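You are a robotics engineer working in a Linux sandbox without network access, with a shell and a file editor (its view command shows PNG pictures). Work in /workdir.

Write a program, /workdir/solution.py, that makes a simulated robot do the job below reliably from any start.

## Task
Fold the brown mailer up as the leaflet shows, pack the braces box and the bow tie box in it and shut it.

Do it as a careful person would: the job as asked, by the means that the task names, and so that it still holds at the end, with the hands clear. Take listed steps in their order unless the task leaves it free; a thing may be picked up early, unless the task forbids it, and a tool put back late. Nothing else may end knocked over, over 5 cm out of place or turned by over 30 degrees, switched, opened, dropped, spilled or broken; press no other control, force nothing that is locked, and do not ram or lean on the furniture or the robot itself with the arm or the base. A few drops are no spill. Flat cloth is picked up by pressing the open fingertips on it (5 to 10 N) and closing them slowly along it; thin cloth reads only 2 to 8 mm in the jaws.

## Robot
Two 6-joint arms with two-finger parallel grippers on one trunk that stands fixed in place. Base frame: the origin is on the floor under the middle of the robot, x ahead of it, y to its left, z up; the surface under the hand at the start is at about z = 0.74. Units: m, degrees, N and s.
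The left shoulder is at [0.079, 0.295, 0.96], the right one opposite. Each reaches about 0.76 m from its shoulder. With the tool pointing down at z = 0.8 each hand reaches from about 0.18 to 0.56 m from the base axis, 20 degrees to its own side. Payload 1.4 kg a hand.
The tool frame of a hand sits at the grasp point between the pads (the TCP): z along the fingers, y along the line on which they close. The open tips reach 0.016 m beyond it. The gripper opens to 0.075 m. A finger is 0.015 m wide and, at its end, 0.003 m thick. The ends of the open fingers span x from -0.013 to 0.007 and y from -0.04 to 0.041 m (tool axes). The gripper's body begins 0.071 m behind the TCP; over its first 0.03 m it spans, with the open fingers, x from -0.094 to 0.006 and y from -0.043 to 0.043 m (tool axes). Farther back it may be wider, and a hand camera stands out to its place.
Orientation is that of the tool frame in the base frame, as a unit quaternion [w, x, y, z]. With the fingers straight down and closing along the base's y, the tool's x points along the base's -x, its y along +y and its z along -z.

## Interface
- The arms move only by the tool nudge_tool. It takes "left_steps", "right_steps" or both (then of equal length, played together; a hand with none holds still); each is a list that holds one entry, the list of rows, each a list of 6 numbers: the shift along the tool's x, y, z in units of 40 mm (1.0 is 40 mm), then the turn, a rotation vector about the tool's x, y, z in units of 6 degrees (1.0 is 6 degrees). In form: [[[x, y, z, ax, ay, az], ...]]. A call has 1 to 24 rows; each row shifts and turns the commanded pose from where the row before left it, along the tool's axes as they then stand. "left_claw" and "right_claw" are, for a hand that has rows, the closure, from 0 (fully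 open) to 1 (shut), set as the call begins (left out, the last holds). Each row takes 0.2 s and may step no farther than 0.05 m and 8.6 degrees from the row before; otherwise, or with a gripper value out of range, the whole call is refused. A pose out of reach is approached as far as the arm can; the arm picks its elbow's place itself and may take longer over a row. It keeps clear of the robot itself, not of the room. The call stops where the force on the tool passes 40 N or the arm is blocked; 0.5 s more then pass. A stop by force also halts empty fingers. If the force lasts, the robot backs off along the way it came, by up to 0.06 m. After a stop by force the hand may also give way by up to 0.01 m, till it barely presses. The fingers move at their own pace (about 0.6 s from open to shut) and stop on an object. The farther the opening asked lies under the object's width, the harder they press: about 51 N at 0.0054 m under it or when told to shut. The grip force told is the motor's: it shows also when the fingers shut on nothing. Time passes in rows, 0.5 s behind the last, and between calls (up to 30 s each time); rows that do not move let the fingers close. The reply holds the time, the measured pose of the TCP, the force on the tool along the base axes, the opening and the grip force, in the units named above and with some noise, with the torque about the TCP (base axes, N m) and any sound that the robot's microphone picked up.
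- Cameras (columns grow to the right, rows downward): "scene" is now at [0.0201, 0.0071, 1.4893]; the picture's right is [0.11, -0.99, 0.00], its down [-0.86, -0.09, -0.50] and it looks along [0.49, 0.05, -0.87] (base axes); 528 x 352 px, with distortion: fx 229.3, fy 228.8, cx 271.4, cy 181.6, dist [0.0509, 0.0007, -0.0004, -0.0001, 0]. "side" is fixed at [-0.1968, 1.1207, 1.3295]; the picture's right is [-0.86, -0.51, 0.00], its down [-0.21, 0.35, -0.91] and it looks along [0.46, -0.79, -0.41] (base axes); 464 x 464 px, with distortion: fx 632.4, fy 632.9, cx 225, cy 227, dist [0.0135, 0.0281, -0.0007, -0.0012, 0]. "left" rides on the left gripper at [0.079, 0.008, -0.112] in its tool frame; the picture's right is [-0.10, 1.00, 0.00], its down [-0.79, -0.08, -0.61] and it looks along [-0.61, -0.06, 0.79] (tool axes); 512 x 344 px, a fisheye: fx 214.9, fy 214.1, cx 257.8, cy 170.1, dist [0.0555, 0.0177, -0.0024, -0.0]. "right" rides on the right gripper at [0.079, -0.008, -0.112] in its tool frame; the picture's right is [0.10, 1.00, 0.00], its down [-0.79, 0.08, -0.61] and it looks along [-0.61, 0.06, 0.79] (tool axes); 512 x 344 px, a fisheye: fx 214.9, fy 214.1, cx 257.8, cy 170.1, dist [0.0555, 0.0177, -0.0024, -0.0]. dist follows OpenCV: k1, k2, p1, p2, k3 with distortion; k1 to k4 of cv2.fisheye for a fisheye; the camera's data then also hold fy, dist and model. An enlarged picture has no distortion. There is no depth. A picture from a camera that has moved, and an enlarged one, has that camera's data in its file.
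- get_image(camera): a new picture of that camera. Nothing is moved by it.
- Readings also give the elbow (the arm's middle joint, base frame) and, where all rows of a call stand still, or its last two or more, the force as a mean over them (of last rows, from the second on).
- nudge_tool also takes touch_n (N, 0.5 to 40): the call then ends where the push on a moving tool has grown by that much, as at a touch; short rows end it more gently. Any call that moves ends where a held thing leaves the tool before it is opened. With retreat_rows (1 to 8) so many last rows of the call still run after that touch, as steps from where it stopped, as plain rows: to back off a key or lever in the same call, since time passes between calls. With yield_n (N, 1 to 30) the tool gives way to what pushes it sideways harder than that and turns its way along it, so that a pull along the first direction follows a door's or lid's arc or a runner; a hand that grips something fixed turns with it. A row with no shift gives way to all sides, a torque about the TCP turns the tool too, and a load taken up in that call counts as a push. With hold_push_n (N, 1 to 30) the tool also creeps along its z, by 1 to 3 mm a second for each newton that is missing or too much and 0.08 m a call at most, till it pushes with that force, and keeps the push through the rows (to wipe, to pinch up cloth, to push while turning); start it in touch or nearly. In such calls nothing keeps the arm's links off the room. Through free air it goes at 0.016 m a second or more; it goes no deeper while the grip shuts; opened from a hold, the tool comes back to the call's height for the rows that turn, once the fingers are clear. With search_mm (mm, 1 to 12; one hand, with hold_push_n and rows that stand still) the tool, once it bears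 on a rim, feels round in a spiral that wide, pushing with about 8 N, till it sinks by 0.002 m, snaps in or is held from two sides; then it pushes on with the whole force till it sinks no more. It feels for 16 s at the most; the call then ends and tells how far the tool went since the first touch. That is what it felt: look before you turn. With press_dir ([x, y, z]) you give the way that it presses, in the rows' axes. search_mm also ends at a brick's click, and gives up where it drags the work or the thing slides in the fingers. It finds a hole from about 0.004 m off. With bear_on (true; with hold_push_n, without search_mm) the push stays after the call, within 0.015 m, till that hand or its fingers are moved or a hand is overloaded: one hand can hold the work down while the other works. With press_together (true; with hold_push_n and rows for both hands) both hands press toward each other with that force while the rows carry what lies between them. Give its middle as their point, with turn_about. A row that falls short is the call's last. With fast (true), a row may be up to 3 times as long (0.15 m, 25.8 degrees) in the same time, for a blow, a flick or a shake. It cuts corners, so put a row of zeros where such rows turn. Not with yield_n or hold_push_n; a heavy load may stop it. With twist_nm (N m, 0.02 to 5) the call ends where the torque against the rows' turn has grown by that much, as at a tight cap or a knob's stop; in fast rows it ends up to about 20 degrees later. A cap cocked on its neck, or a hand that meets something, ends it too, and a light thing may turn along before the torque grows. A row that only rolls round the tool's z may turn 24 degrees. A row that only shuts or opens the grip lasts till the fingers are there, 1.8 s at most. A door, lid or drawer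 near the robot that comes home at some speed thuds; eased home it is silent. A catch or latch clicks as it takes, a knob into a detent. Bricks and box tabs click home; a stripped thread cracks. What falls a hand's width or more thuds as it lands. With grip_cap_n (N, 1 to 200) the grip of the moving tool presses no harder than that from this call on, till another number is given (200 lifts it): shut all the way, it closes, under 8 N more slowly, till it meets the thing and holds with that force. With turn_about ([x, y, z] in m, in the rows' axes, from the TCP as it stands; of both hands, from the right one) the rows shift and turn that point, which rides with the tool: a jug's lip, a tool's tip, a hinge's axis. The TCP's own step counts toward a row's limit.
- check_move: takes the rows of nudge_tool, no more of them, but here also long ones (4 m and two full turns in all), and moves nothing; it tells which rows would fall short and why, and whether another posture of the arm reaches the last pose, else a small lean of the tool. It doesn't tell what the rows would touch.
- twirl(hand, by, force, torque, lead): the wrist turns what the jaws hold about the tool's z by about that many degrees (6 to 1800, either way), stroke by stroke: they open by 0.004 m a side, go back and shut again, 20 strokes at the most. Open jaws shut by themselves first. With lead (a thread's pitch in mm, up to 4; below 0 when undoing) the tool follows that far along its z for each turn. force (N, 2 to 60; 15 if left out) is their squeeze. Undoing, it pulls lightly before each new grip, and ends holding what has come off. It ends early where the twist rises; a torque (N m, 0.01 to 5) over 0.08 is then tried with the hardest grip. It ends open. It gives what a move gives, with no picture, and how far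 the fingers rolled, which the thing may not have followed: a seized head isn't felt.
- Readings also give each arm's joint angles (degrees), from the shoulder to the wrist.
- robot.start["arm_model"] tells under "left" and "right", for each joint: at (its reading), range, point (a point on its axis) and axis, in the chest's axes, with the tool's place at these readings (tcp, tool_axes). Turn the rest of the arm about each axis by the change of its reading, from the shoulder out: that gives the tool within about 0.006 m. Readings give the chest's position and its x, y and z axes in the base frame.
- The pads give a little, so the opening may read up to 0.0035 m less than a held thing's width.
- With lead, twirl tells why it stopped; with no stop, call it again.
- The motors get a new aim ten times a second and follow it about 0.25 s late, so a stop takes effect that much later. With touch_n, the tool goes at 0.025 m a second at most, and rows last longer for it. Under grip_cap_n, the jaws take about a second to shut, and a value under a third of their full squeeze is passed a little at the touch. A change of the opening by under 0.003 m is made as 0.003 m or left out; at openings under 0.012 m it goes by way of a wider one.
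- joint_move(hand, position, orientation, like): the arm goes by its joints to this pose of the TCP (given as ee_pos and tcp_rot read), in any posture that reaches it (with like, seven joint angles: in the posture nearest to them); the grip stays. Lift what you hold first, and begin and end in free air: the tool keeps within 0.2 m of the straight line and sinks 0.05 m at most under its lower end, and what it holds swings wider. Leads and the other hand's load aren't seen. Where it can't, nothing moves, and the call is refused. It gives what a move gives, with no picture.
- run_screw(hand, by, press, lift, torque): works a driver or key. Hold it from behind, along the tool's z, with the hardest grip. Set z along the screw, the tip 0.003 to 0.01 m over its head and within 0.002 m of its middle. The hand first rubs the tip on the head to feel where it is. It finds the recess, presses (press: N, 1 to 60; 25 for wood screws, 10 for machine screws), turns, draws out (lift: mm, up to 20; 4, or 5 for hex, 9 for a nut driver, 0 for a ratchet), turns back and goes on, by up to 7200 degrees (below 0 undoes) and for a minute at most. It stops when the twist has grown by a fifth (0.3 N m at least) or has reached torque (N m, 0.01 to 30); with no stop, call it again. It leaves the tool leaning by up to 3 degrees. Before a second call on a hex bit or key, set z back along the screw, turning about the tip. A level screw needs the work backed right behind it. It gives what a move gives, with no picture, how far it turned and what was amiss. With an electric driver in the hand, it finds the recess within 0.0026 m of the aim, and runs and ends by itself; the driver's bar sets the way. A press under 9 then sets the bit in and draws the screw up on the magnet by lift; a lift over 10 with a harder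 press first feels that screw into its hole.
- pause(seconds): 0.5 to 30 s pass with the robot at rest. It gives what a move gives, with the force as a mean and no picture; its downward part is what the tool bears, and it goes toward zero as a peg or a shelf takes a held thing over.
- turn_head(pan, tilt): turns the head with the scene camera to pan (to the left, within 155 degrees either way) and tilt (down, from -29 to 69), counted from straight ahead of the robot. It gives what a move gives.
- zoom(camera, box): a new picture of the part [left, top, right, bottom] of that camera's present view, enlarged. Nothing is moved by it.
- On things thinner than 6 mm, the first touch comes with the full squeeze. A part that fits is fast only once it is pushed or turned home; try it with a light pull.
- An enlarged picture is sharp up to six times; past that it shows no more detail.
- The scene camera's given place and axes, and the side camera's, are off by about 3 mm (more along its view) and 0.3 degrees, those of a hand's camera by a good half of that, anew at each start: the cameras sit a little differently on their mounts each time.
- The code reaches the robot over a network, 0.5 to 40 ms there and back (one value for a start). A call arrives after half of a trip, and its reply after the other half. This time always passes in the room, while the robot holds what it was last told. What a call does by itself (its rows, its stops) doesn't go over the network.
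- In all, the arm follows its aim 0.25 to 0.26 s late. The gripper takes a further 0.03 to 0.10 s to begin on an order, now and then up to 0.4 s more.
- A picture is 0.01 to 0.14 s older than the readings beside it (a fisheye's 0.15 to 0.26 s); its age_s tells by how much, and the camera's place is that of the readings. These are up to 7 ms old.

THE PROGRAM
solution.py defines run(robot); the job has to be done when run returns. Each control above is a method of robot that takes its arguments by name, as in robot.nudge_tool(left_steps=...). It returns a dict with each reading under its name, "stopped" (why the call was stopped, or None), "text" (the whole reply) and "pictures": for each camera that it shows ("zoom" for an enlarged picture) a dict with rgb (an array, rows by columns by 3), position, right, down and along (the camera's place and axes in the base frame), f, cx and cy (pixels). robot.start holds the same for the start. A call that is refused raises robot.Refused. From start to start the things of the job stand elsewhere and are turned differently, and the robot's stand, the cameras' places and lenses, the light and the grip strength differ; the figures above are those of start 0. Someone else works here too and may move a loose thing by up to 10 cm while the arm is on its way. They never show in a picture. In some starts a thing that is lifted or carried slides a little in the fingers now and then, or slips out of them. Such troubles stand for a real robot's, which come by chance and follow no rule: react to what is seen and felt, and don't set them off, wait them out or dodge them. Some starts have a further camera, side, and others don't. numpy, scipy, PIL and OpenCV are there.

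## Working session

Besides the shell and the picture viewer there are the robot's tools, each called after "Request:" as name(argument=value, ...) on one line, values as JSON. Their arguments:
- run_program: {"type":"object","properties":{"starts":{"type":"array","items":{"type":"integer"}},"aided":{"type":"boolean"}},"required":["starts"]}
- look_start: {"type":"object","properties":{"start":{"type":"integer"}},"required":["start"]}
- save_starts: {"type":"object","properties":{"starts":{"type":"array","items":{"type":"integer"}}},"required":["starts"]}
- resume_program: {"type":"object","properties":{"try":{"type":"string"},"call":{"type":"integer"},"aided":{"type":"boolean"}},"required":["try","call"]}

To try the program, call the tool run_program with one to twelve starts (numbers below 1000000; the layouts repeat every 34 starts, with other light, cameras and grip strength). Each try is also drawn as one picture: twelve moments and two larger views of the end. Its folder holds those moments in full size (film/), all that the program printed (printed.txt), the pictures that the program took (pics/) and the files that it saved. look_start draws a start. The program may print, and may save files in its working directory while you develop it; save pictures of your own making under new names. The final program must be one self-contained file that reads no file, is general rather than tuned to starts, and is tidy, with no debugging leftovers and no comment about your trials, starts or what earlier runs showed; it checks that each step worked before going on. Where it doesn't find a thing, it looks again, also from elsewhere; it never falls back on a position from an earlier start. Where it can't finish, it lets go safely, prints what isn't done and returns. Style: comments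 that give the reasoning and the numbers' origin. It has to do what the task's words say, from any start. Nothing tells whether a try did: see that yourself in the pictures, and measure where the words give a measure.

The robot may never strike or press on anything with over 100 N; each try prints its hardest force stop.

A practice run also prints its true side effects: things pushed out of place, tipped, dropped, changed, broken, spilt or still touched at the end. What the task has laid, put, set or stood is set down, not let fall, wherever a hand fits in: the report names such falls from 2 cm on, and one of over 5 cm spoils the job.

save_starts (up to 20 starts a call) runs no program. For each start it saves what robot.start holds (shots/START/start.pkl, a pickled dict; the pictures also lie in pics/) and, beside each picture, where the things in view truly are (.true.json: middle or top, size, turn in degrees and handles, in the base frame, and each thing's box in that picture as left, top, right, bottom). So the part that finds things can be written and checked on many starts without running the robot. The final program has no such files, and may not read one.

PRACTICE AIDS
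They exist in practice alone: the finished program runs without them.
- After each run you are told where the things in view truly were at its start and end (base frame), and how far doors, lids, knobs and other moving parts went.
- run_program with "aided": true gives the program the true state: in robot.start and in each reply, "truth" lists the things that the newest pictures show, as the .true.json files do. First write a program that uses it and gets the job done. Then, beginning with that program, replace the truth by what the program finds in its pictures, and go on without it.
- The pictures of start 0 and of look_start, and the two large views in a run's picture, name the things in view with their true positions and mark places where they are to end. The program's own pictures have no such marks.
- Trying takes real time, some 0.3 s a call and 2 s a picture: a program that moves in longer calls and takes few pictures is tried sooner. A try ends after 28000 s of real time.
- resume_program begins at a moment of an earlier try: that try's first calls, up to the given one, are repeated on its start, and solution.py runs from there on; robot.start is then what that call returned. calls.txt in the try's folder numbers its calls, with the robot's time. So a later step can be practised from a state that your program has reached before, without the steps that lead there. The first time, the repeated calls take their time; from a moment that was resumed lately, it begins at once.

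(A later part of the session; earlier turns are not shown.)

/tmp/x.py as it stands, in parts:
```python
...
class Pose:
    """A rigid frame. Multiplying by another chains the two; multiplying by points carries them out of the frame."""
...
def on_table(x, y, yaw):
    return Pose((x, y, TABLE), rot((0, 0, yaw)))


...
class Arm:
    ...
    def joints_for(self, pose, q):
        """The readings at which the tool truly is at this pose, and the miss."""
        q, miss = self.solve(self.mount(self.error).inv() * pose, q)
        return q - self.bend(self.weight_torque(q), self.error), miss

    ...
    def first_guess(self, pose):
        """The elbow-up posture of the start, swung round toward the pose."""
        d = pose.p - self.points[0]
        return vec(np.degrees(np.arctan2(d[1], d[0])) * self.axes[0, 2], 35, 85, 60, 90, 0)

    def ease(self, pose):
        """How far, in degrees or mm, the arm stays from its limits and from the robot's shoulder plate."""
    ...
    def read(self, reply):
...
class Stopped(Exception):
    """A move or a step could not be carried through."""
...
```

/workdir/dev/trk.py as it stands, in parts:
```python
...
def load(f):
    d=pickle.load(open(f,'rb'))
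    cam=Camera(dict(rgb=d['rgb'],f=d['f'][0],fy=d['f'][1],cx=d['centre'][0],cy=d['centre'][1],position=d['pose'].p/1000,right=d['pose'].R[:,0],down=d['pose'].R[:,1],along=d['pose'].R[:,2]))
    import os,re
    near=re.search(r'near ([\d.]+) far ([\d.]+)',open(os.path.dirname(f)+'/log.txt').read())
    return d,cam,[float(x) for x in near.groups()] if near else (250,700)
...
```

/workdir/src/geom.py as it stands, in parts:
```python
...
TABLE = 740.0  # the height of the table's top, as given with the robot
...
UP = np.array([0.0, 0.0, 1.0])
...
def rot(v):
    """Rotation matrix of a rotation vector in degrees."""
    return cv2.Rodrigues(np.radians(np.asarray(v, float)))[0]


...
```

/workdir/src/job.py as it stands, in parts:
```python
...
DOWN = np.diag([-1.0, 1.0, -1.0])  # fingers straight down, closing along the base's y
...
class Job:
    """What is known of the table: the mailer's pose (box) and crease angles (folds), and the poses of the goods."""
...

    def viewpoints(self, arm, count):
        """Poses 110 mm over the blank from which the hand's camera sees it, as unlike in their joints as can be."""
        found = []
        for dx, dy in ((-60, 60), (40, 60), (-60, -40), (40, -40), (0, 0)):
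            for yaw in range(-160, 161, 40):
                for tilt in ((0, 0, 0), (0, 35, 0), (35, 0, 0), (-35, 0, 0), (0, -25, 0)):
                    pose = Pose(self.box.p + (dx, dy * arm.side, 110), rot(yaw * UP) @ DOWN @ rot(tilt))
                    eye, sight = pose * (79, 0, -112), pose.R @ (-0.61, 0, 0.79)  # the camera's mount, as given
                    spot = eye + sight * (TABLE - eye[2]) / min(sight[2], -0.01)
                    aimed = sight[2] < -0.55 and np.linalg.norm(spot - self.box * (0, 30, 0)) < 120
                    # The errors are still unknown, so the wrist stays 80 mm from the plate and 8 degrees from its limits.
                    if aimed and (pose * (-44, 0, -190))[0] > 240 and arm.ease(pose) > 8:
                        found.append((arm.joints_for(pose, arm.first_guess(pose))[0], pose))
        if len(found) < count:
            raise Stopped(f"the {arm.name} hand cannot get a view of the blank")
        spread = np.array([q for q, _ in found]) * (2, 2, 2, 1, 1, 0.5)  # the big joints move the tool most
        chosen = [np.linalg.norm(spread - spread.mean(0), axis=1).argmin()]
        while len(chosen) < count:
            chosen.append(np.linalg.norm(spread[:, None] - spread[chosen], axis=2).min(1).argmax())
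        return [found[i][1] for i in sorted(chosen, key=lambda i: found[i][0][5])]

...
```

```bash
cd /workdir; cat src/fold.py
```

```text
from job import *
# ---
# ---------------------------------------------------------------- Folding

class Folder(Job):
    """The leaflet's folds. Points are given on the flat blank's right half, with the crease distances of LAYOUT.

    Most folds are swept by a finger behind the flap. Its path is that of a spot on the flap, so it does not rub,
    and the few newtons of push take up the arm's lag and the fingers' flex.
    """

    # ---- Holding the work

    def hold(self, hand, point, tilt, lean, roll=92, gap=0, force=28, height=CARD):
        """Presses the card down with the finger ends, which come in from 50 mm above the walls.

        28 N resist some 12 N sideways at a friction of 0.45, and stay under the 40 N at which a call stops.
        """
        def way(z, force=0):
            return self.way(hand, (*point, height + z), tilt, lean, roll=roll, push=-force * UP)

        self.approach(hand, way(12), gap, back=113 - height, up=20)
        self.go(hand, way(0), way(-2, force), step=5)
        log('  hold', self.finger_place(hand), self.arms[hand].force)  # DEV

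    def release(self, hand):
        """Ends a hold, backing out to well above the walls."""
        self.withdraw(hand, back=max(50, TABLE + 120 - self.arms[hand].pose.p[2]), up=20)

    def finger_place(self, hand, finger=0):
        """Where the finger ends are in the mailer's frame, mirrored for the left hand; finger as in way."""
        s = SIDE[hand]
        return self.box.inv() * (self.arms[hand].pose * (TIP - (0, s * finger, 0))) * (s, 1, 1)

    def pinches(self, hand):
        """One layer of card reads 2 mm between the pads, and empty jaws read 0."""
        return 1 < self.arms[hand].gap < 4

    def on_side_wall(self, hand, height=21, force=0, y=0, lean=33):
        """The waypoint astride a locked side wall, whose middle lies at x = 90.5."""
        return self.way(hand, (90.5, y, height), 0, lean, push=-force * UP)

    def grip_side(self, hand, height=42, lean=48):
        """Takes a locked side wall between the jaws and presses it on the table: this also keeps the box from tipping."""
        self.approach(hand, self.on_side_wall(hand, height, 0, -14, lean), gap=30, back=25, up=45, out=60)
        self.go(hand, self.arms[hand].aim, gap=0, grip_cap_n=200)
        self.go(hand, self.on_side_wall(hand, height, 15, -14, lean))
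        log('  grip', self.arms[hand].gap, self.finger_place(hand), T())  # DEV
        if not 5 < self.arms[hand].gap < 16:  # outer wall, ear and inner wall make 9 mm
            raise Stopped(f"the fingers missed the {hand} wall")

    def let_go_wall(self, hand):
        """The push comes off before the jaws open, or the hand would drop into the box."""
        self.go(hand, self.arms[hand].aim)
        self.go(hand, self.arms[hand].aim, gap=30)
        self.withdraw(hand, back=25, up=45, out=60)

    # ---- A side flap as the handle of the flat blank

    def on_flap(self, hand, outer, bend, depth=28, lean=15, y=0):
        """The waypoint with a side flap's inner wall between the jaws, depth mm in from its edge at x = 217.

        outer is the outer wall's angle. The two creases of the wall top lie only 7 mm apart and share bend.
        """
        inner = min(bend / 2, 12)
        folds = {"right outer wall": outer, "right wall top": bend - inner, "right inner wall": inner}
        return self.way(hand, on_panel("right inner wall", (217 - depth, y, CARD / 2), folds), 90 - outer - bend, lean)

    def scoop_side(self, hand):
        """Gets the edge of a side flap that lies flat between the jaws.

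        A finger is as thick as the card and cannot get under it. So the outer finger feels for the table and then
        for the cut edge, bears on that with 4 N and lifts it by friction. 26 mm at the end of the 57 mm inner wall
        pass the crease's elastic range, so the edge stays a little off the table and a second lift gets a surer
        purchase. Then the hand tilts over and slips the finger under.
        """
        def edge(out, z, tilt=8, push=0, down=0):
            return self.way(hand, origin + (out, 0, z), tilt, 15 * ramp(tilt, 10, 55), push=(-push, 0, -down), finger=30)

        origin = vec(217, 0, 0)
        self.approach(hand, edge(12, 15), gap=60)
        self.go(hand, edge(12, -6), step=4)
        origin[2] = self.finger_place(hand, 30)[2]
        for lift in range(2):
            self.go(hand, edge(8, 0, down=1.5), edge(-3, 0, push=4, down=1.5), step=2)
            origin[0] = self.finger_place(hand, 30)[0]
            self.go(hand, edge(0, 0, push=4.5), edge(-2, 26, 3, 4), step=3)
            log('  lifted', origin, T('ro', 'rt', 'ri', 'lo', 'lt', 'li'))  # DEV
            if not lift:
                self.go(hand, edge(0, 3, push=3), edge(8, 0), step=3)
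        self.go(hand, edge(-4, 26, 30, 4), edge(-11, 26, 45, 2), edge(-28, 22, 55), step=4, turn=4)

    def pinch_side(self, hand, **grip):
        """Takes a side flap by its inner wall. From a bend of 10 degrees on, its edge is high enough to reach under."""
        for _ in range(4):
            if self.folds.get(hand + " wall top", 0) < 10:
                self.scoop_side(hand)
            else:
                self.approach(hand, self.way(hand, (232, 0, 7), 55, 15, finger=30), gap=60)
                self.go(hand, self.way(hand, (189, 0, 7), 55, 15, finger=30), step=8)
            # The jaws close in two goes, so that the lower finger stays under the flap while the hand rises.
            self.go(hand, self.on_flap(hand, 8, 27, **grip), gap=14, step=8)
            self.go(hand, self.on_flap(hand, 8, 27, **grip), gap=0, grip_cap_n=200)
            log('  pinched', self.arms[hand].gap, T('ro', 'rt', 'ri', 'lo', 'lt', 'li'))  # DEV
            if self.pinches(hand):
                return
            self.go(hand, self.arms[hand].aim, gap=24)
            self.withdraw(hand)
        raise Stopped(f"the {hand} side flap could not be picked up")

    def let_go_side(self, hand):
        """Opens at the angle that the flap springs back to, so that it does not kick the blank away."""
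        self.go(hand, self.arms[hand].aim, gap=10)
        self.go(hand, self.on_flap(hand, 0, 30))
        self.go(hand, self.on_flap(hand, 0, 30), gap=24)
        self.withdraw(hand)

    def cock_side(self, hand):
        """Makes a side flap's edge stand off the table, as the handle for the next steps: 65 degrees leave some 27.

        The other hand first holds the floor, against the push on the edge, then the outer wall, so that only the
        wall top is creased.
        """
        self.place_blank()
        self.hold(OTHER[hand], (25, 5), 20, 3, force=18)
        self.pinch_side(hand)
        self.release(OTHER[hand])
        self.hold(OTHER[hand], (-132, 0), 40, 5)
        self.go(hand, *[self.on_flap(hand, 7, b) for b in (35, 50, 65)], step=8)
        self.wait(2)
        self.go(hand, *[self.on_flap(hand, 0, b) for b in (55, 35)], step=8)
        self.folds[hand + " wall top"] = 27
        self.let_go_side(hand)
        self.release(OTHER[hand])

    def shift(self, hand, grip, goal):
        """Moves the mailer that is held at grip, lifted just enough to take that side off the table."""
        end = goal * self.box.inv() * grip
        self.go(hand, grip, grip.shifted(3.5 * UP), end.shifted(3.5 * UP), end, step=10, turn=2)
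        self.box = goal

    def bring(self, goal):
        """Carries the mailer to a working place by its right side, be that still a flap or a wall by now."""
        for _ in range(3):
            if self.lies_at(goal):
                return
            if "right" in self.locked:
                self.grip_side("right")
                self.shift("right", self.on_side_wall("right", 42, 0, -14, 48)[0], goal)
                self.let_go_wall("right")
            else:
                self.pinch_side("right")
                self.shift("right", self.on_flap("right", 0, 35)[0], goal)
                self.let_go_side("right")
            self.track()

    # ---- Front and back wall

    def start_wall(self, wall):
        """Makes a wall stand some 25 degrees off the table, so that a finger gets behind it.

        The crease is bent from its other side: the left hand keeps the wall on the table while the right tips the
        floor up to 64 degrees by its side flap. The left lets go on the way down, as the crease goes slack.
        """
        s = 1 if wall == "back" else -1
        grip = dict(lean=8 + 22 * s, y=10)

        def tipped(*angles):
            flat = self.on_flap("right", 0, 38, **grip)[0]
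            return [turn_about(self.box * (0, s * 56.5, CARD / 2), self.box.R @ (-s * a, 0, 0)) * flat for a in angles]

        self.hold("left", (-10, s * 76), 20, 3)
        self.pinch_side("right", **grip)
        self.go("right", *tipped(*range(0, 65, 8)), step=10)
        self.wait(4)
        log('  tipped', T('F', 'B', 'lid', 'ro', 'rt', 'ri'))  # DEV
        self.go("right", *tipped(50, 38, 26), step=15)
        self.release("left")
        self.go("right", *tipped(12, 0), step=10)
        self.folds[wall] = 25
        self.let_go_side("right")

    def fold_back(self):
        """Sweeps the back wall over, with the lid on it, while the right hand holds the side flap down.

        The finger starts far out under the lid, where there is most room, and works inward as the wall rises; the
        lid's crease yields some 12 degrees to it. Near 137 degrees the ears land on the side flaps. For the rest
        the finger moves to the wall itself, 46 mm from its crease, and needs 22 N to bend the ears back as well.
        """
        def behind(angle, force=0, out=0, radius=None):
            t = ramp(angle, 32, 136)
            folds = {"back": angle, "lid": 12 * ramp(angle, 30, 55) if force and radius is None else 0}
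            spot = on_panel("lid", (62 + out, 56.5 + (radius or 175 - 62 * t), -4), folds)
            push = rot((min(angle + 20, 168), 0, 0)) @ (force * UP)  # aimed a little toward the crease, so as not to slip
            return self.way("left", spot, 62 - 14 * t - out / 8, yaw=14 - 39 * t + out / 5, roll=20 * t - 20, push=push)

        start = self.folds["back"] - 8
        sweep = [behind(a, 2 + 2 * ramp(a, 100, 137)) for a in np.linspace(start + 8, 137, 12)]
        self.hold("right", (148, -5), 48, 0, gap=70)
        self.approach("left", behind(start, out=45))
        self.go("left", behind(start), *sweep, step=12)
        self.go("left", behind(132, 4, radius=80), *[behind(a, f, radius=46) for a, f in ((134, 7), (145, 14), (153, 22))],
                step=8)
        self.wait(13)  # twice the usual time, since the wall can be bent no farther
        log('  bent', self.finger_place('left'), self.arms['left'].force, T('B', 'lid', 'lw', 'rw', 'rbe', 'ro'))  # DEV
        self.go("left", behind(135, radius=46), *[behind(a) for a in (115, 100, 85, 75)], behind(75, out=85), step=20)
        self.withdraw("left")
        self.release("right")
        self.folds.update({"back": 89, "left back ear": -22, "right back ear": -22})

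    def fold_front(self):
        """Sweeps the front wall over in the same way, while the right hand holds the floor beyond its reach."""
        def behind(angle, force=0, radius=46):
            t = ramp(angle, 30, 137)
            spot = on_panel("front", (64, -56.5 - radius, -3), {"front": angle})
            push = rot((-angle - 15, 0, 0)) @ (force * UP)
            return self.way("left", spot, 42 + 19 * t, yaw=55 - 25 * t, roll=140 - 135 * t, push=push)

        sweep = [behind(a, 5 * ramp(a, 10, 40) + 2 * ramp(a, 100, 137)) for a in np.linspace(15, 137, 12)]
        self.hold("right", (8, 25), 22, 16, 105)
        self.approach("left", behind(8, radius=62), back=20, up=80)
        self.go("left", behind(8, radius=50), *sweep, behind(145, 13), behind(156, 20), step=6)
        self.wait(13)
        log('  bent', self.finger_place('left'), self.arms['left'].force, T('F', 'lfe', 'rfe'))  # DEV
        self.go("left", *[behind(a) for a in (135, 115, 95, 78)], step=15)
        self.withdraw("left", back=10, up=80)
        self.release("right")
        self.folds.update({"front": 87, "left front ear": -10, "right front ear": -10})

    # ---- Ears

    def fold_ear(self, hand, wall):
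        """Sweeps an ear in to 142 degrees, which leaves a little under 90: the side wall pushes it the rest.

        The finger starts at -45 degrees, behind an ear that has been bent back. It bears 30 to 36 mm out on the
        51 mm ear, so that its lead cannot carry it past the end, and low down, where it has little leverage on the
        wall. That still gives about a degree per newton.
        """
        ear, s = f"right {wall} ear", 1 if wall == "back" else -1
        first, last = {"front": ((41, 80, 12), (60, 10, 19)), "back": ((52, -20, 20), (57, 32, 0))}[wall]

        def behind(angle, force=0, out=0):
            frame = panel_poses({wall: self.folds[wall] + force, ear: angle})[ear]
            tilt, yaw, roll = first + (vec(*last) - first) * ramp(angle, 0, 135)
            spot = frame * (89.8 + np.interp(angle, (60, 120), (30, 36)), s * (56.5 + 18), -3)
            return self.way(hand, spot + (out, 0, 0), tilt, 0, yaw, roll, frame.R @ (force * UP))

        self.approach(hand, behind(-45, out=32), back=25, up=50)
        self.go(hand, behind(-45), *[behind(a, 3.5 * ramp(a, -20, 10)) for a in np.linspace(-20, 142, 11)], step=8)
        self.wait(7)
        log('  bent', T(hand[0] + wall[0] + 'e', 'F', 'B'))  # DEV
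        self.go(hand, *[behind(a) for a in (115, 90, 65)], step=12)
        self.withdraw(hand, back=40, up=50)
        self.folds[f"{hand} {wall} ear"], self.folds[wall] = 84, 81

    def straighten(self, wall):
        """Pushing an ear past square leans its wall outward, where the crease's friction keeps it; this pushes it back."""
        s, stance, back = {"front": (-1, (48, 0, 85, 30), 20), "back": (1, (68, 0, -10, 10), 60)}[wall]

        def behind(angle, out=0, force=0):
            frame = panel_poses({wall: angle})[wall]
            return self.way("right", frame * (76 + out, s * (56.5 + 41), -5), *stance, frame.R @ (force * UP))

        self.approach("right", behind(60, 25), back=back, up=55 - back / 2)
        self.go("right", behind(60), behind(80, 0, 1), behind(95, 0, 3), step=6)
        log('  pushed', T('F', 'B'))  # DEV
        self.go("right", behind(70), behind(70, 25), step=12)
        self.withdraw("right", back=back, up=55 - back / 2)
        self.folds[wall] = 89

    def turn_ear(self, hand, wall):
        """Folds an ear while the other hand holds the floor. The right ear comes second, so the wall is then righted."""
        self.hold(OTHER[hand], (20, 32), 14, 24)
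        self.fold_ear(hand, wall)
        if hand == "right":
            self.straighten(wall)
        self.release(OTHER[hand])

    def square_wall(self, wall):
        self.hold("left", (20, 32), 14, 24)
        self.straighten(wall)
        self.release("left")

    # ---- Side walls

    def raise_side(self, hand):
        """Lifts a side flap to 80 degrees, which leaves its outer wall at 42, and lets go of it there."""
        grip = dict(lean=30, y=-12)
        if hand == "right":
            self.hold("left", (28, 28), 32, 20, force=20)
        else:
            self.grip_side("right", 21, 33)
        self.pinch_side(hand, **grip)
        self.go(hand, *[self.on_flap(hand, a, 30 - a / 4.5, **grip) for a in range(20, 81, 12)], step=10)
        self.wait(4)
        log('  raised', T(*[hand[0] + k for k in ('o', 't', 'i', 'fe', 'be')], 'F', 'B'))  # DEV
        bend = self.folds.get(hand + " wall top", 0)
        self.go(hand, *[self.on_flap(hand, a, bend, **grip) for a in (60, 42)], step=12)
        self.go(hand, self.arms[hand].aim, gap=20)
        self.go(hand, self.on_flap(hand, 42, bend, depth=-25, **grip), step=15)
        log('  let go', T(*[hand[0] + k for k in ('o', 't', 'i', 'fe', 'be')], 'F', 'B'))  # DEV
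        self.folds[hand + " outer wall"] = 42

    def roll_side(self, hand):
        """Rolls the wall top and the inner wall over the ears.

        Both fingers go behind the flap, and the inner one pushes it up and over. The outer one stays against the
        outer wall, at x = 97, so from a bend of 90 degrees on the closing jaws draw the inner wall down to the ears.
        The hand moves 26 mm toward the back meanwhile, so that its leaning fingers clear the front wall.
        """
        def spot(outer, bend, radius, off=0):
            top = min(bend * 0.9, 92)  # the first of the two creases takes nearly all the bend until it is square
            folds = {"right outer wall": outer, "right wall top": top, "right inner wall": bend - top}
            frame = panel_poses(folds)["right inner wall"]
            return frame * (161.1 + radius, 0, -off), frame.R @ UP

        def over(outer, bend, radius, gap, off=0, force=0):
            point, inward = spot(outer, bend, radius, off)
            tilt = np.interp(outer + bend, (40, 80, 180, 250), (56, 33, 20, 0))
            t = ramp(outer + bend, 115, 205)
            return self.way(hand, point + (0, 26 * t, 0), tilt, 33 + 17 * t, push=force * inward, finger=-gap / 2)

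        outer, bend = self.folds[hand + " outer wall"], self.folds.get(hand + " wall top", 0)
        self.go(hand, over(outer, bend, 84, 20, 26), over(outer, bend, 32, 20, 18), over(55, 28, 32, 20, 3, 3),
                gap=20, step=12)
        self.go(hand, *[over(o, b, 32, 62, 3, 3) for o, b in ((72, 34), (90, 40), (90, 55), (90, 72))],
                over(90, 90, 38, 62, 0, 4), gap=62, step=8)
        for bend in (100, 112, 124, 136, 148, 160):
            gap = 97 - spot(90, bend, 42)[0][0]
            self.go(hand, over(90, bend, 42, gap, 0, 3 * ramp(bend, 170, 100)), gap=gap, step=5)
        log('  rolled', T(*[hand[0] + k for k in ('o', 't', 'i', 'fe', 'be')], 'F', 'B'))  # DEV

    def lock_side(self, hand):
        """Presses the inner wall's two tabs into the floor's slots, each of which clicks.

        They stand over the slots only while the wall is squeezed to its 9 mm. On the way there they drag on the
        floor and must lift the inner wall, which the pads' friction hinders, so it is worked in by repeated
        squeezes. Firm ones close it best and light ones let it slide down, so the two alternate. The other hand lets
        go first, so that the box can line itself up with the jaws.
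        """
        def astride(gap, height=26, force=0):
            return self.way(hand, (96 - gap / 2, 26, height), 0, 50, push=-force * UP)

        def press():
            # A growing push drags the inner wall down; at last the jaws open and the gripper's body bears on the top.
            for force, gap in ((4, None), (10, None), (16, None), (22, None), (14, None), (14, 13)):
                if self.hands.clicks < home:
                    self.go(hand, astride(12, 12, force), gap=gap, step=3)
                    log('  pressed', force, round(arm.gap, 1), self.finger_place(hand), arm.force, A(*k), T('F', 'B'), self.hands.clicks - home + 2)  # DEV

        k = [hand[0] + k for k in ('o', 't', 'i')]  # DEV
        arm, home = self.arms[hand], self.hands.clicks + 2
        self.go(hand, astride(26), gap=26, step=6)
        if hand == "left":
            self.let_go_wall("right")
        else:
            self.release("left")
        for gap in (21, 16, 12):
            self.go(hand, astride(gap), gap=gap, step=6)
        for squeeze in (20, 30, 12, 30, 8, 20, 12) * 2:
            self.go(hand, astride(12, 22), gap=0, grip_cap_n=squeeze)
            self.wait(1)  # capped jaws take a second to shut
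            log('  squeezed', squeeze, round(arm.gap, 1), A(*k))  # DEV
            if arm.gap < 10.5:
                with suppress(Stopped):  # a stop by force only ends this push
                    press()
                self.go(hand, astride(12, 22), step=5)
            else:
                self.go(hand, astride(12, 22), gap=arm.gap + 4)
            if self.hands.clicks >= home:
                self.locked.add(hand)
                # The wall clamps the ears, which squares the walls that they hang on.
                self.folds.update(front=90, back=89, lid=0)
                break
        parts = "outer wall", "wall top", "inner wall", "front ear", "back ear"
        self.folds.update({f"{hand} {part}": 90 for part in parts})
        self.let_go_wall(hand)

    def fold_side(self, hand):
        self.raise_side(hand)
        self.roll_side(hand)
        self.lock_side(hand)

    # ---- The lid's flaps

    def fold_wing(self, hand):
        """Folds a wing of the upright lid a little past square, so that it will pass inside the side wall.

        The near finger sweeps it to 127 degrees, with the lid yielding a few degrees on the way. Pushing on would
        only swing the lid back; but the far finger is behind the lid by then, and the jaws close the rest, to 160.
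        """
        def behind(angle, force=0, out=0, gap=60):
            lid = self.folds.get("lid", 0) + np.interp(angle, (0, 30, 90, 127, 140), (0, 7, 2, -4, 0)) * (force > 0)
            frame = panel_poses({"back": 89, "lid": lid, "right wing": angle})["right wing"]
            spot = frame * (82 + 36, 117.5 + 45, -2) + (out, 0, 0)
            pose, push = self.way(hand, spot, 59, 0, -3, -90, frame.R @ (force * UP))
            return pose.shifted(self.box.R @ (0, gap / 2, 0)), push

        k = ('B', 'lid', 'tuck', hand[0] + 'w')  # DEV
        self.grip_side(OTHER[hand])
        self.approach(hand, behind(-25, out=35), gap=60, back=30, up=15)
        self.go(hand, behind(-25), *[behind(a, 1 + 3 * ramp(a, 0, 20)) for a in np.linspace(0, 127, 9)], step=8)
        log('  pushed', T(*k))  # DEV
        for angle, gap in ((137, 42), (147, 29), (160, 14)):
            self.go(hand, behind(angle, 2, gap=gap), gap=gap, step=5)
        self.wait(7)
        log('  bent', T(*k))  # DEV
        self.go(hand, behind(127), *[behind(a) for a in (100, 70)], gap=60, step=12)
        self.folds[hand + " wing"] = 94
        self.withdraw(hand, back=60, up=20)
        self.let_go_wall(OTHER[hand])

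    def fold_tuck(self):
        """Pinches the tuck flap from above and aside, and turns it to 146 degrees.

        The lid swings back by 80 degrees meanwhile, so the wrist has to turn by only 66, and it stays 45 degrees
        back, which leaves the mouth free for packing.
        """
        def pinch(lid, tuck):
            frame = self.box * panel_poses({"back": 89, "lid": lid, "tuck": tuck})["tuck"]
            R = frame.R @ axes((-cos(54), -sin(54), 0), (sin(54), -cos(54), 0))
            return Pose(frame * (10, 227.2 + 33, CARD / 2) - R @ TIP, R)

        self.grip_side("left")
        self.approach("right", (pinch(0, 0), np.zeros(3)), gap=40, back=60, up=20)
        self.go("right", pinch(0, 0), gap=0, grip_cap_n=200)
        log('  pinched', self.arms["right"].gap, T('B', 'lid', 'tuck'))  # DEV
        if not self.pinches("right"):
            raise Stopped("the fingers missed the tuck flap")
        self.go("right", *[pinch(-80 * ramp(a, 0, 110), a) for a in np.linspace(12, 146, 12)], step=10)
        self.wait(7)
        log('  bent', T('B', 'lid', 'tuck', 'rw', 'lw'))  # DEV
        self.go("right", pinch(-70, 125), pinch(-58, 105), pinch(-45, 85), step=10)
        self.go("right", pinch(-45, 85), gap=24)
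        self.folds.update(lid=-45, tuck=85)
        self.withdraw("right", back=60, up=20)
        self.let_go_wall("left")
```

```bash
cd /workdir; cat > /tmp/vp.py <<'E'
import sys,pickle,json; sys.path.insert(0,'/workdir/src')
from job import *
class Rb: pass
def count(J,arm,offs):
    found=[]
    for dx,dy in offs:
        for yaw in range(-160,161,40):
            for tilt in ((0, 0, 0), (0, 35, 0), (35, 0, 0), (-35, 0, 0), (0, -25, 0)):
                pose = Pose(J.box.p + (dx, dy * arm.side, 110), rot(yaw * UP) @ DOWN @ rot(tilt))
                eye, sight = pose * (79, 0, -112), pose.R @ (-0.61, 0, 0.79)
                spot = eye + sight * (TABLE - eye[2]) / min(sight[2], -0.01)
                aimed = sight[2] < -0.55 and np.linalg.norm(spot - J.box * (0, 30, 0)) < 120
                if aimed and (pose * (-44, 0, -190))[0] > 240 and arm.ease(pose) > 8: found.append(pose)
    return len(found)
for n in range(34):
    r=Rb(); r.start=pickle.load(open(f'/workdir/shots/{n}/start.pkl','rb'))
    t=[t for t in json.load(open(f'/workdir/shots/{n}/pics/000_scene.true.json'))['things'] if t['name']=='brown mailer'][0]
    J=Job(r); J.box=on_table(1000*t['centre'][0],1000*t['centre'][1],t['yaw'])
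    print(n,t['centre'][:2],t['yaw'],[ (count(J,a,((-60, 60), (40, 60), (-60, -40), (40, -40), (0, 0))), count(J,a,((-130,120),(-60,150),(-140,20)))) for a in J.arms.values()],flush=True)
E
python3 /tmp/vp.py
```

```text
0 [0.463, 0.097] -152.0 [(39, 13), (10, 17)]
1 [0.502, -0.087] 58.0 [(8, 19), (28, 21)]
2 [0.448, -0.141] -82.0 [(9, 10), (47, 13)]
3 [0.405, 0.004] -142.0 [(35, 11), (30, 13)]
4 [0.361, 0.025] 42.0 [(27, 15), (32, 12)]
5 [0.463, -0.055] -26.0 [(15, 17), (34, 13)]
6 [0.435, -0.064] 1.0 [(15, 19), (41, 13)]
7 [0.461, 0.136] -14.0 [(36, 17), (9, 10)]
8 [0.46, 0.067] -107.0 [(39, 13), (18, 13)]
9 [0.349, 0.031] 38.0 [(28, 16), (33, 13)]
10 [0.464, 0.006] -58.0 [(21, 15), (23, 14)]
11 [0.467, 0.075] -153.0 [(35, 13), (12, 17)]
12 [0.405, 0.04] -155.0 [(40, 11), (22, 13)]
13 [0.411, 0.033] -51.0 [(34, 14), (28, 11)]
14 [0.467, -0.06] -78.0 [(18, 13), (34, 13)]
15 [0.519, -0.137] 28.0 [(5, 14), (28, 17)]
16 [0.395, 0.029] -44.0 [(34, 12), (29, 10)]
17 [0.453, 0.07] -151.0 [(39, 13), (14, 17)]
18 [0.39, -0.023] -71.0 [(32, 10), (39, 9)]
19 [0.353, 0.096] 38.0 [(32, 18), (18, 11)]
20 [0.427, 0.084] -65.0 [(44, 15), (18, 12)]
21 [0.439, -0.086] -85.0 [(19, 13), (44, 14)]
22 [0.406, -0.064] 33.0 [(18, 16), (36, 14)]
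23 [0.317, 0.029] -60.0 [(35, 4), (35, 4)]
24 [0.359, 0.016] -64.0 [(37, 10), (38, 9)]
25 [0.412, -0.033] -60.0 [(24, 13), (36, 10)]
26 [0.415, 0.09] -143.0 [(45, 11), (15, 15)]
27 [0.444, -0.098] -143.0 [(14, 13), (39, 18)]
28 [0.462, -0.128] -37.0 [(8, 13), (43, 12)]
29 [0.49, -0.205] 38.0 [(3, 9), (36, 16)]
30 [0.419, 0.064] -123.0 [(44, 14), (16, 15)]
31 [0.484, -0.001] 48.0 [(17, 23), (16, 19)]
32 [0.472, 0.026] -132.0 [(27, 14), (18, 17)]
33 [0.35, -0.066] -94.0 [(30, 9), (42, 10)]
```

```bash
cd /workdir; cat src/geom.py | head -50; cat dev/build.py
```

```text
"""Folds a roll-end mailer from its flat blank, packs two boxes in it and shuts it.

The head's camera finds the blank and the goods. The arms' readings are off by degrees, while the folds need the
fingers to within a few millimetres, so both arms are first calibrated with the flat blank as their target. The goods
are moved aside and the blank is slid to where both arms reach all of it. Then come the leaflet's steps in its order:
front and back wall, ears, side walls, wings and tuck flap; the goods go in and the lid is shut. After each step the
head looks at the result, and a step that did not hold is repeated.

Two things shape every fold. The blank weighs next to nothing, so one hand always holds it while the other folds.
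And card springs back: a crease is elastic for its first 20 degrees, and keeps about 0.68 of the rest once it has been
held for some 7 s. A flap that is to stay square is therefore bent to about 20 + 90 / 0.68 = 150 degrees.

Lengths are in mm, angles in degrees and forces in N, except in the robot's own calls.
"""
import re
from contextlib import suppress

import cv2
import numpy as np
from scipy.ndimage import map_coordinates
from scipy.optimize import least_squares, minimize
from scipy.spatial.transform import Rotation

TABLE = 740.0  # the height of the table's top, as given with the robot
HANDS = ("left", "right")
UP = np.array([0.0, 0.0, 1.0])


# ---------------------------------------------------------------- Geometry


def vec(*v):
    return np.array(v, float)


def unit(v):
    v = np.asarray(v, float)
    return v / np.linalg.norm(v)


def cos(a):
    return np.cos(np.radians(a))


def sin(a):
    return np.sin(np.radians(a))


def ramp(value, zero, one):
    """A soft threshold: runs from 0 to 1 between the two values."""
import re,sys
out=[]
for m in 'geom mailer arm see job fold pack'.split():
    s=open(f'/workdir/src/{m}.py').read()
    if '# ---\n' in s: s=s.split('# ---\n',1)[1]
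    out.append('\n'.join(l for l in s.split('\n') if not l.endswith('# DEV')).strip('\n'))
s='\n\n\n'.join(out)+'\n'
compile(s,'solution.py','exec')
open(sys.argv[1] if len(sys.argv)>1 else '/workdir/solution.py','w').write(s); print(len(s.split('\n')),'lines; longest',max(map(len,s.split('\n'))))
for w in ('log(','T(','snap','DUMP'):
    if re.search(r'\b'+re.escape(w),s.replace('np.log(','')): print('LEFT OVER',w)
```

```bash
cd /workdir; python3 - <<'E'
s=open('src/job.py').read()
a=s.index('    def viewpoints('); b=s.index('        spread = np.array([q for q, _ in found])')
new='''    def viewpoints(self, arm, count):
        """Poses 110 mm over the blank from which the hand's camera sees it, as unlike in their joints as can be."""
        over = (-60, 60), (40, 60), (-60, -40), (40, -40), (0, 0)
        nearer = (-130, 120), (-60, 150), (-140, 20)  # for a blank that lies far off on the other hand's side
        tilts = (0, 0, 0), (0, 35, 0), (35, 0, 0), (-35, 0, 0), (0, -25, 0)
        found = []
        for places in (over, nearer):
            for (dx, dy), yaw, tilt in product(places, range(-160, 161, 40), tilts):
                pose = Pose(self.box.p + (dx, dy * arm.side, 110), rot(yaw * UP) @ DOWN @ rot(tilt))
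                eye, sight = pose * (79, 0, -112), pose.R @ (-0.61, 0, 0.79)  # the camera's mount, as given
                spot = eye + sight * (TABLE - eye[2]) / min(sight[2], -0.01)
                aimed = sight[2] < -0.55 and np.linalg.norm(spot - self.box * (0, 30, 0)) < 120
                # The errors are still unknown, so the wrist stays 80 mm from the plate and 8 degrees from its limits.
                if aimed and (pose * (-44, 0, -190))[0] > 240 and arm.ease(pose) > 8:
                    found.append((arm.joints_for(pose, arm.first_guess(pose))[0], pose))
            if len(found) >= count:
                break
        if not found:
            raise Stopped(f"the {arm.name} hand cannot get a view of the blank")
'''
s=s[:a]+new+s[b:]
open('src/job.py','w').write(s)
g=open('src/geom.py').read().replace("from contextlib import suppress\n","from contextlib import suppress\nfrom itertools import product\n")
open('src/geom.py','w').write(g)
E
grep -n "product" src/*.py | head; cp dev/full_stub.py solution.py; cat solution.py; cat dev/S
```

```text
src/geom.py:17:from itertools import product
src/job.py:126:        The score is the product of two shares, so 0.45 means two thirds of the top and of the rim, and 0.25 half
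src/job.py:187:            for (dx, dy), yaw, tilt in product(places, range(-160, 161, 40), tilts):
import sys; sys.path[:0]=['/workdir/dev']
from harness import *
def run(robot): drive(robot,tries=3)
#!/bin/bash
# usage: S RUN regex  -> matching log lines of each start of that run
cd /workdir; for d in $(ls -d runs/$1_start* | sort -t t -k3 -n); do echo "[${d##*start}] $(grep -E '^==' $d/log.txt | tail -1 | cut -c4-) $(grep -E STOPPED $d/log.txt | cut -c1-200) $(grep -A40 Traceback $d/printed.txt | grep -E 'Error' | tail -1)"; [ -n "$2" ] && grep -E "$2" $d/log.txt | cut -c1-${W:-150}; done
exit 0
```

Request:
run_program(starts=[49,51,52,54,55,56,57,58,59,63], aided=true)

```text
start 49: the program ran to its end; ended at 985 s after 637 calls; force stops 1, the hardest at 40 N; side effects: none; picture: runs/109_start49/film.png
truly, at the start (base frame, m): brown mailer middle [0.519, -0.137, 0.741], turned 28.0 degrees; braces box middle [0.564, -0.394, 0.749], turned 14.0 degrees; brown mailer inside top [0.517, -0.134, 0.743], turned 28.0 degrees; bow tie box middle [0.505, 0.376, 0.749], turned 108.0 degrees; brown mailer left wall top middle [0.38, -0.211, 0.741], turned to 0.0 degrees (shut 90.0, open 0.0); brown mailer left inner wall middle [0.35, -0.227, 0.741], turned to 0.0 degrees (shut 90.0, open 0.0); brown mailer left outer wall middle [0.409, -0.195, 0.741], turned to -0.0 degrees (shut 90.0, open 0.0); brown mailer left back ear middle [0.377, -0.115, 0.741], turned to 0.0 degrees (shut 90.0, open 0.0); brown mailer left lid wing middle [0.346, -0.033, 0.741], turned to 0.0 degrees (shut 90.0, open 0.0); brown mailer left front ear middle [0.458, -0.267, 0.741], turned to -0.0 degrees (shut 90.0, open 0.0); brown mailer back wall middle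 [0.478, -0.06, 0.741], turned to -0.0 degrees (shut 90.0, open 0.0); brown mailer lid middle [0.438, 0.015, 0.741], turned to -0.0 degrees (shut 90.0, open 0.0); brown mailer front wall middle [0.56, -0.214, 0.741], turned to 0.0 degrees (shut 90.0, open 0.0); brown mailer tuck flap middle [0.4, 0.087, 0.741], turned to -0.0 degrees (shut 90.0, open 0.0); brown mailer right back ear middle [0.58, -0.008, 0.741], turned to 0.0 degrees (shut 90.0, open 0.0); brown mailer right outer wall middle [0.629, -0.079, 0.741], turned to -0.0 degrees (shut 90.0, open 0.0)
truly, at the end (base frame, m): brown mailer middle [0.383, 0.003, 0.741], turned -95.0 degrees; braces box middle [0.382, 0.004, 0.752], turned 85.0 degrees; brown mailer inside top [0.387, 0.003, 0.743], turned -95.0 degrees; bow tie box middle [0.381, 0.004, 0.77], turned -95.0 degrees; brown mailer left wall top middle [0.391, 0.093, 0.802], turned to 91.1 degrees (shut 90.0, open 0.0); brown mailer left front ear middle [0.359, 0.096, 0.771], turned to 89.5 degrees (shut 90.0, open 0.0); brown mailer right wall top middle [0.374, -0.087, 0.803], turned to 86.9 degrees (shut 90.0, open 0.0); brown mailer left outer wall middle [0.391, 0.096, 0.772], turned to 89.6 degrees (shut 90.0, open 0.0); brown mailer left inner wall middle [0.39, 0.089, 0.772], turned to 88.2 degrees (shut 90.0, open 0.0); brown mailer left lid wing middle [0.39, 0.083, 0.778], turned to 93.5 degrees (shut 90.0, open 0.0); brown mailer right outer wall middle [0.374, -0.09, 0.772], turned to 89.6 degrees (shut 90.0, open 0.0); brown mailer right front ear middle [0.343, -0.084, 0.771], turned to 89.5 degrees (shut 90.0, open 0.0); brown mailer left back ear middle [0.422, 0.09, 0.77], turned to 89.5 degrees (shut 90.0, open 0.0); brown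 mailer right inner wall middle [0.375, -0.083, 0.773], turned to 92.4 degrees (shut 90.0, open 0.0); brown mailer right lid wing middle [0.376, -0.078, 0.778], turned to 92.8 degrees (shut 90.0, open 0.0); brown mailer right back ear middle [0.405, -0.09, 0.77], turned to 89.5 degrees (shut 90.0, open 0.0)
truly, parts that move: brown mailer left wall top turns from 90 (shut) to 0 (open) degrees: 0 at the start, -0.2 to 98.5 on the way, 91.1 at the end; brown mailer left inner wall turns from 90 (shut) to 0 (open) degrees: 0 at the start, 0 to 109.6 on the way, 88.2 at the end; brown mailer left outer wall turns from 90 (shut) to 0 (open) degrees: -0 at the start, -0 to 90.4 on the way, 89.6 at the end; brown mailer left back ear turns from 90 (shut) to 0 (open) degrees: 0 at the start, -47 to 138.6 on the way, 89.5 at the end; brown mailer left lid wing turns from 90 (shut) to 0 (open) degrees: 0 at the start, 0 to 158.1 on the way, 93.5 at the end; brown mailer left front ear turns from 90 (shut) to 0 (open) degrees: -0 at the start, -3.8 to 148.4 on the way, 89.5 at the end; brown mailer back wall turns from 90 (shut) to 0 (open) degrees: -0 at the start, -0.2 to 153.5 on the way, 91.2 at the end; brown mailer lid turns from 90 (shut) to 0 (open) degrees: -0 at the start, -75.1 to 91.2 on the way, 91 at the end

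start 51: the program ran to its end; ended at 958 s after 619 calls; force stops 0; side effects: none; picture: runs/109_start51/film.png
truly, at the start (base frame, m): brown mailer middle [0.453, 0.07, 0.741], turned -151.0 degrees; braces box middle [0.453, -0.288, 0.749], turned -117.0 degrees; brown mailer inside top [0.455, 0.067, 0.743], turned -151.0 degrees; bow tie box middle [0.425, 0.322, 0.749], turned 155.0 degrees; brown mailer right inner wall middle [0.286, -0.023, 0.741], turned to 0.0 degrees (shut 90.0, open 0.0); brown mailer right back ear middle [0.394, -0.06, 0.741], turned to 0.0 degrees (shut 90.0, open 0.0); brown mailer right wall top middle [0.315, -0.006, 0.741], turned to 0.0 degrees (shut 90.0, open 0.0); brown mailer right outer wall middle [0.345, 0.01, 0.741], turned to -0.0 degrees (shut 90.0, open 0.0); brown mailer front wall middle [0.411, 0.146, 0.741], turned to 0.0 degrees (shut 90.0, open 0.0); brown mailer right lid wing middle [0.446, -0.132, 0.741], turned to 0.0 degrees (shut 90.0, open 0.0); brown mailer left front ear middle [0.512, 0.201, 0.741], turned to -0.0 degrees (shut 90.0, open 0.0); brown mailer right front ear middle [0.311, 0.089, 0.741], turned to -0.0 degrees (shut 90.0, open 0.0); brown mailer back wall middle [0.496, -0.006, 0.741], turned to -0.0 degrees (shut 90.0, open 0.0); brown mailer lid middle [0.537, -0.081, 0.741], turned to -0.0 degrees (shut 90.0, open 0.0); brown mailer left outer wall middle [0.562, 0.13, 0.741], turned to -0.0 degrees (shut 90.0, open 0.0); brown mailer left wall top middle [0.591, 0.147, 0.741], turned to 0.0 degrees (shut 90.0, open 0.0)
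truly, at the end (base frame, m): brown mailer middle [0.377, -0.005, 0.741], turned -91.0 degrees; braces box middle [0.376, -0.007, 0.752], turned -91.0 degrees; brown mailer inside top [0.381, -0.005, 0.743], turned -91.0 degrees; bow tie box middle [0.377, -0.006, 0.77], turned 89.0 degrees; brown mailer right wall top middle [0.375, -0.095, 0.803], turned to 88.7 degrees (shut 90.0, open 0.0); brown mailer left wall top middle [0.378, 0.085, 0.802], turned to 92.7 degrees (shut 90.0, open 0.0); brown mailer right front ear middle [0.343, -0.094, 0.771], turned to 89.5 degrees (shut 90.0, open 0.0); brown mailer right outer wall middle [0.375, -0.098, 0.772], turned to 89.5 degrees (shut 90.0, open 0.0); brown mailer left front ear middle [0.346, 0.086, 0.771], turned to 89.5 degrees (shut 90.0, open 0.0); brown mailer right inner wall middle [0.375, -0.091, 0.773], turned to 90.7 degrees (shut 90.0, open 0.0); brown mailer left outer wall middle [0.378, 0.089, 0.772], turned to 89.6 degrees (shut 90.0, open 0.0); brown mailer right lid wing middle [0.376, -0.085, 0.778], turned to 93.5 degrees (shut 90.0, open 0.0); brown mailer right back ear middle [0.406, -0.095, 0.77], turned to 89.5 degrees (shut 90.0, open 0.0); brown mailer left inner wall middle [0.378, 0.082, 0.772], turned to 86.6 degrees (shut 90.0, open 0.0); brown mailer left lid wing middle [0.379, 0.076, 0.778], turned to 93.3 degrees (shut 90.0, open 0.0); brown mailer left back ear middle [0.409, 0.085, 0.77], turned to 89.5 degrees (shut 90.0, open 0.0)
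truly, parts that move: brown mailer right inner wall turns from 90 (shut) to 0 (open) degrees: 0 at the start, -2.1 to 109.1 on the way, 90.7 at the end; brown mailer right back ear turns from 90 (shut) to 0 (open) degrees: 0 at the start, -50 to 139 on the way, 89.5 at the end; brown mailer right wall top turns from 90 (shut) to 0 (open) degrees: 0 at the start, -0.1 to 98 on the way, 88.7 at the end; brown mailer right outer wall turns from 90 (shut) to 0 (open) degrees: -0 at the start, -0.2 to 90.4 on the way, 89.5 at the end; brown mailer front wall turns from 90 (shut) to 0 (open) degrees: 0 at the start, 0 to 146.2 on the way, 89.2 at the end; brown mailer right lid wing turns from 90 (shut) to 0 (open) degrees: 0 at the start, 0 to 158.5 on the way, 93.5 at the end; brown mailer left front ear turns from 90 (shut) to 0 (open) degrees: -0 at the start, -19.1 to 146.6 on the way, 89.5 at the end; brown mailer right front ear turns from 90 (shut) to 0 (open) degrees: -0 at the start, -26.8 to 149.3 on the way, 89.5 at the end

start 52: the program ran to its end; ended at 954 s after 626 calls; force stops 1, the hardest at 40 N; side effects: none; picture: runs/109_start52/film.png
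truly, at the start (base frame, m): brown mailer middle [0.39, -0.023, 0.741], turned -71.0 degrees; braces box middle [0.448, -0.342, 0.749], turned 10.0 degrees; brown mailer inside top [0.394, -0.022, 0.743], turned -71.0 degrees; bow tie box middle [0.579, 0.23, 0.749], turned -99.0 degrees; brown mailer left inner wall middle [0.328, 0.157, 0.741], turned to 0.0 degrees (shut 90.0, open 0.0); brown mailer right front ear middle [0.347, -0.16, 0.741], turned to -0.0 degrees (shut 90.0, open 0.0); brown mailer left wall top middle [0.339, 0.126, 0.741], turned to 0.0 degrees (shut 90.0, open 0.0); brown mailer right inner wall middle [0.452, -0.204, 0.741], turned to 0.0 degrees (shut 90.0, open 0.0); brown mailer right wall top middle [0.442, -0.173, 0.741], turned to 0.0 degrees (shut 90.0, open 0.0)
truly, at the end (base frame, m): brown mailer middle [0.367, 0.007, 0.741], turned -92.0 degrees; braces box middle [0.366, 0.01, 0.752], turned 88.0 degrees; brown mailer inside top [0.371, 0.007, 0.743], turned -92.0 degrees; bow tie box middle [0.367, 0.009, 0.77], turned 87.0 degrees; brown mailer left wall top middle [0.371, 0.097, 0.803], turned to 86.9 degrees (shut 90.0, open 0.0); brown mailer right wall top middle [0.363, -0.083, 0.803], turned to 81.7 degrees (shut 90.0, open 0.0); brown mailer left front ear middle [0.339, 0.099, 0.771], turned to 89.5 degrees (shut 90.0, open 0.0); brown mailer left outer wall middle [0.371, 0.101, 0.772], turned to 89.6 degrees (shut 90.0, open 0.0); brown mailer left inner wall middle [0.371, 0.093, 0.773], turned to 92.4 degrees (shut 90.0, open 0.0); brown mailer left lid wing middle [0.371, 0.088, 0.778], turned to 93.1 degrees (shut 90.0, open 0.0); brown mailer right outer wall middle [0.363, -0.086, 0.772], turned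 to 89.6 degrees (shut 90.0, open 0.0); brown mailer right front ear middle [0.332, -0.082, 0.771], turned to 89.5 degrees (shut 90.0, open 0.0); brown mailer left back ear middle [0.402, 0.096, 0.77], turned to 89.5 degrees (shut 90.0, open 0.0); brown mailer right inner wall middle [0.364, -0.079, 0.773], turned to 97.6 degrees (shut 90.0, open 0.0); brown mailer right lid wing middle [0.364, -0.074, 0.778], turned to 93.0 degrees (shut 90.0, open 0.0); brown mailer right back ear middle [0.394, -0.084, 0.77], turned to 89.5 degrees (shut 90.0, open 0.0)
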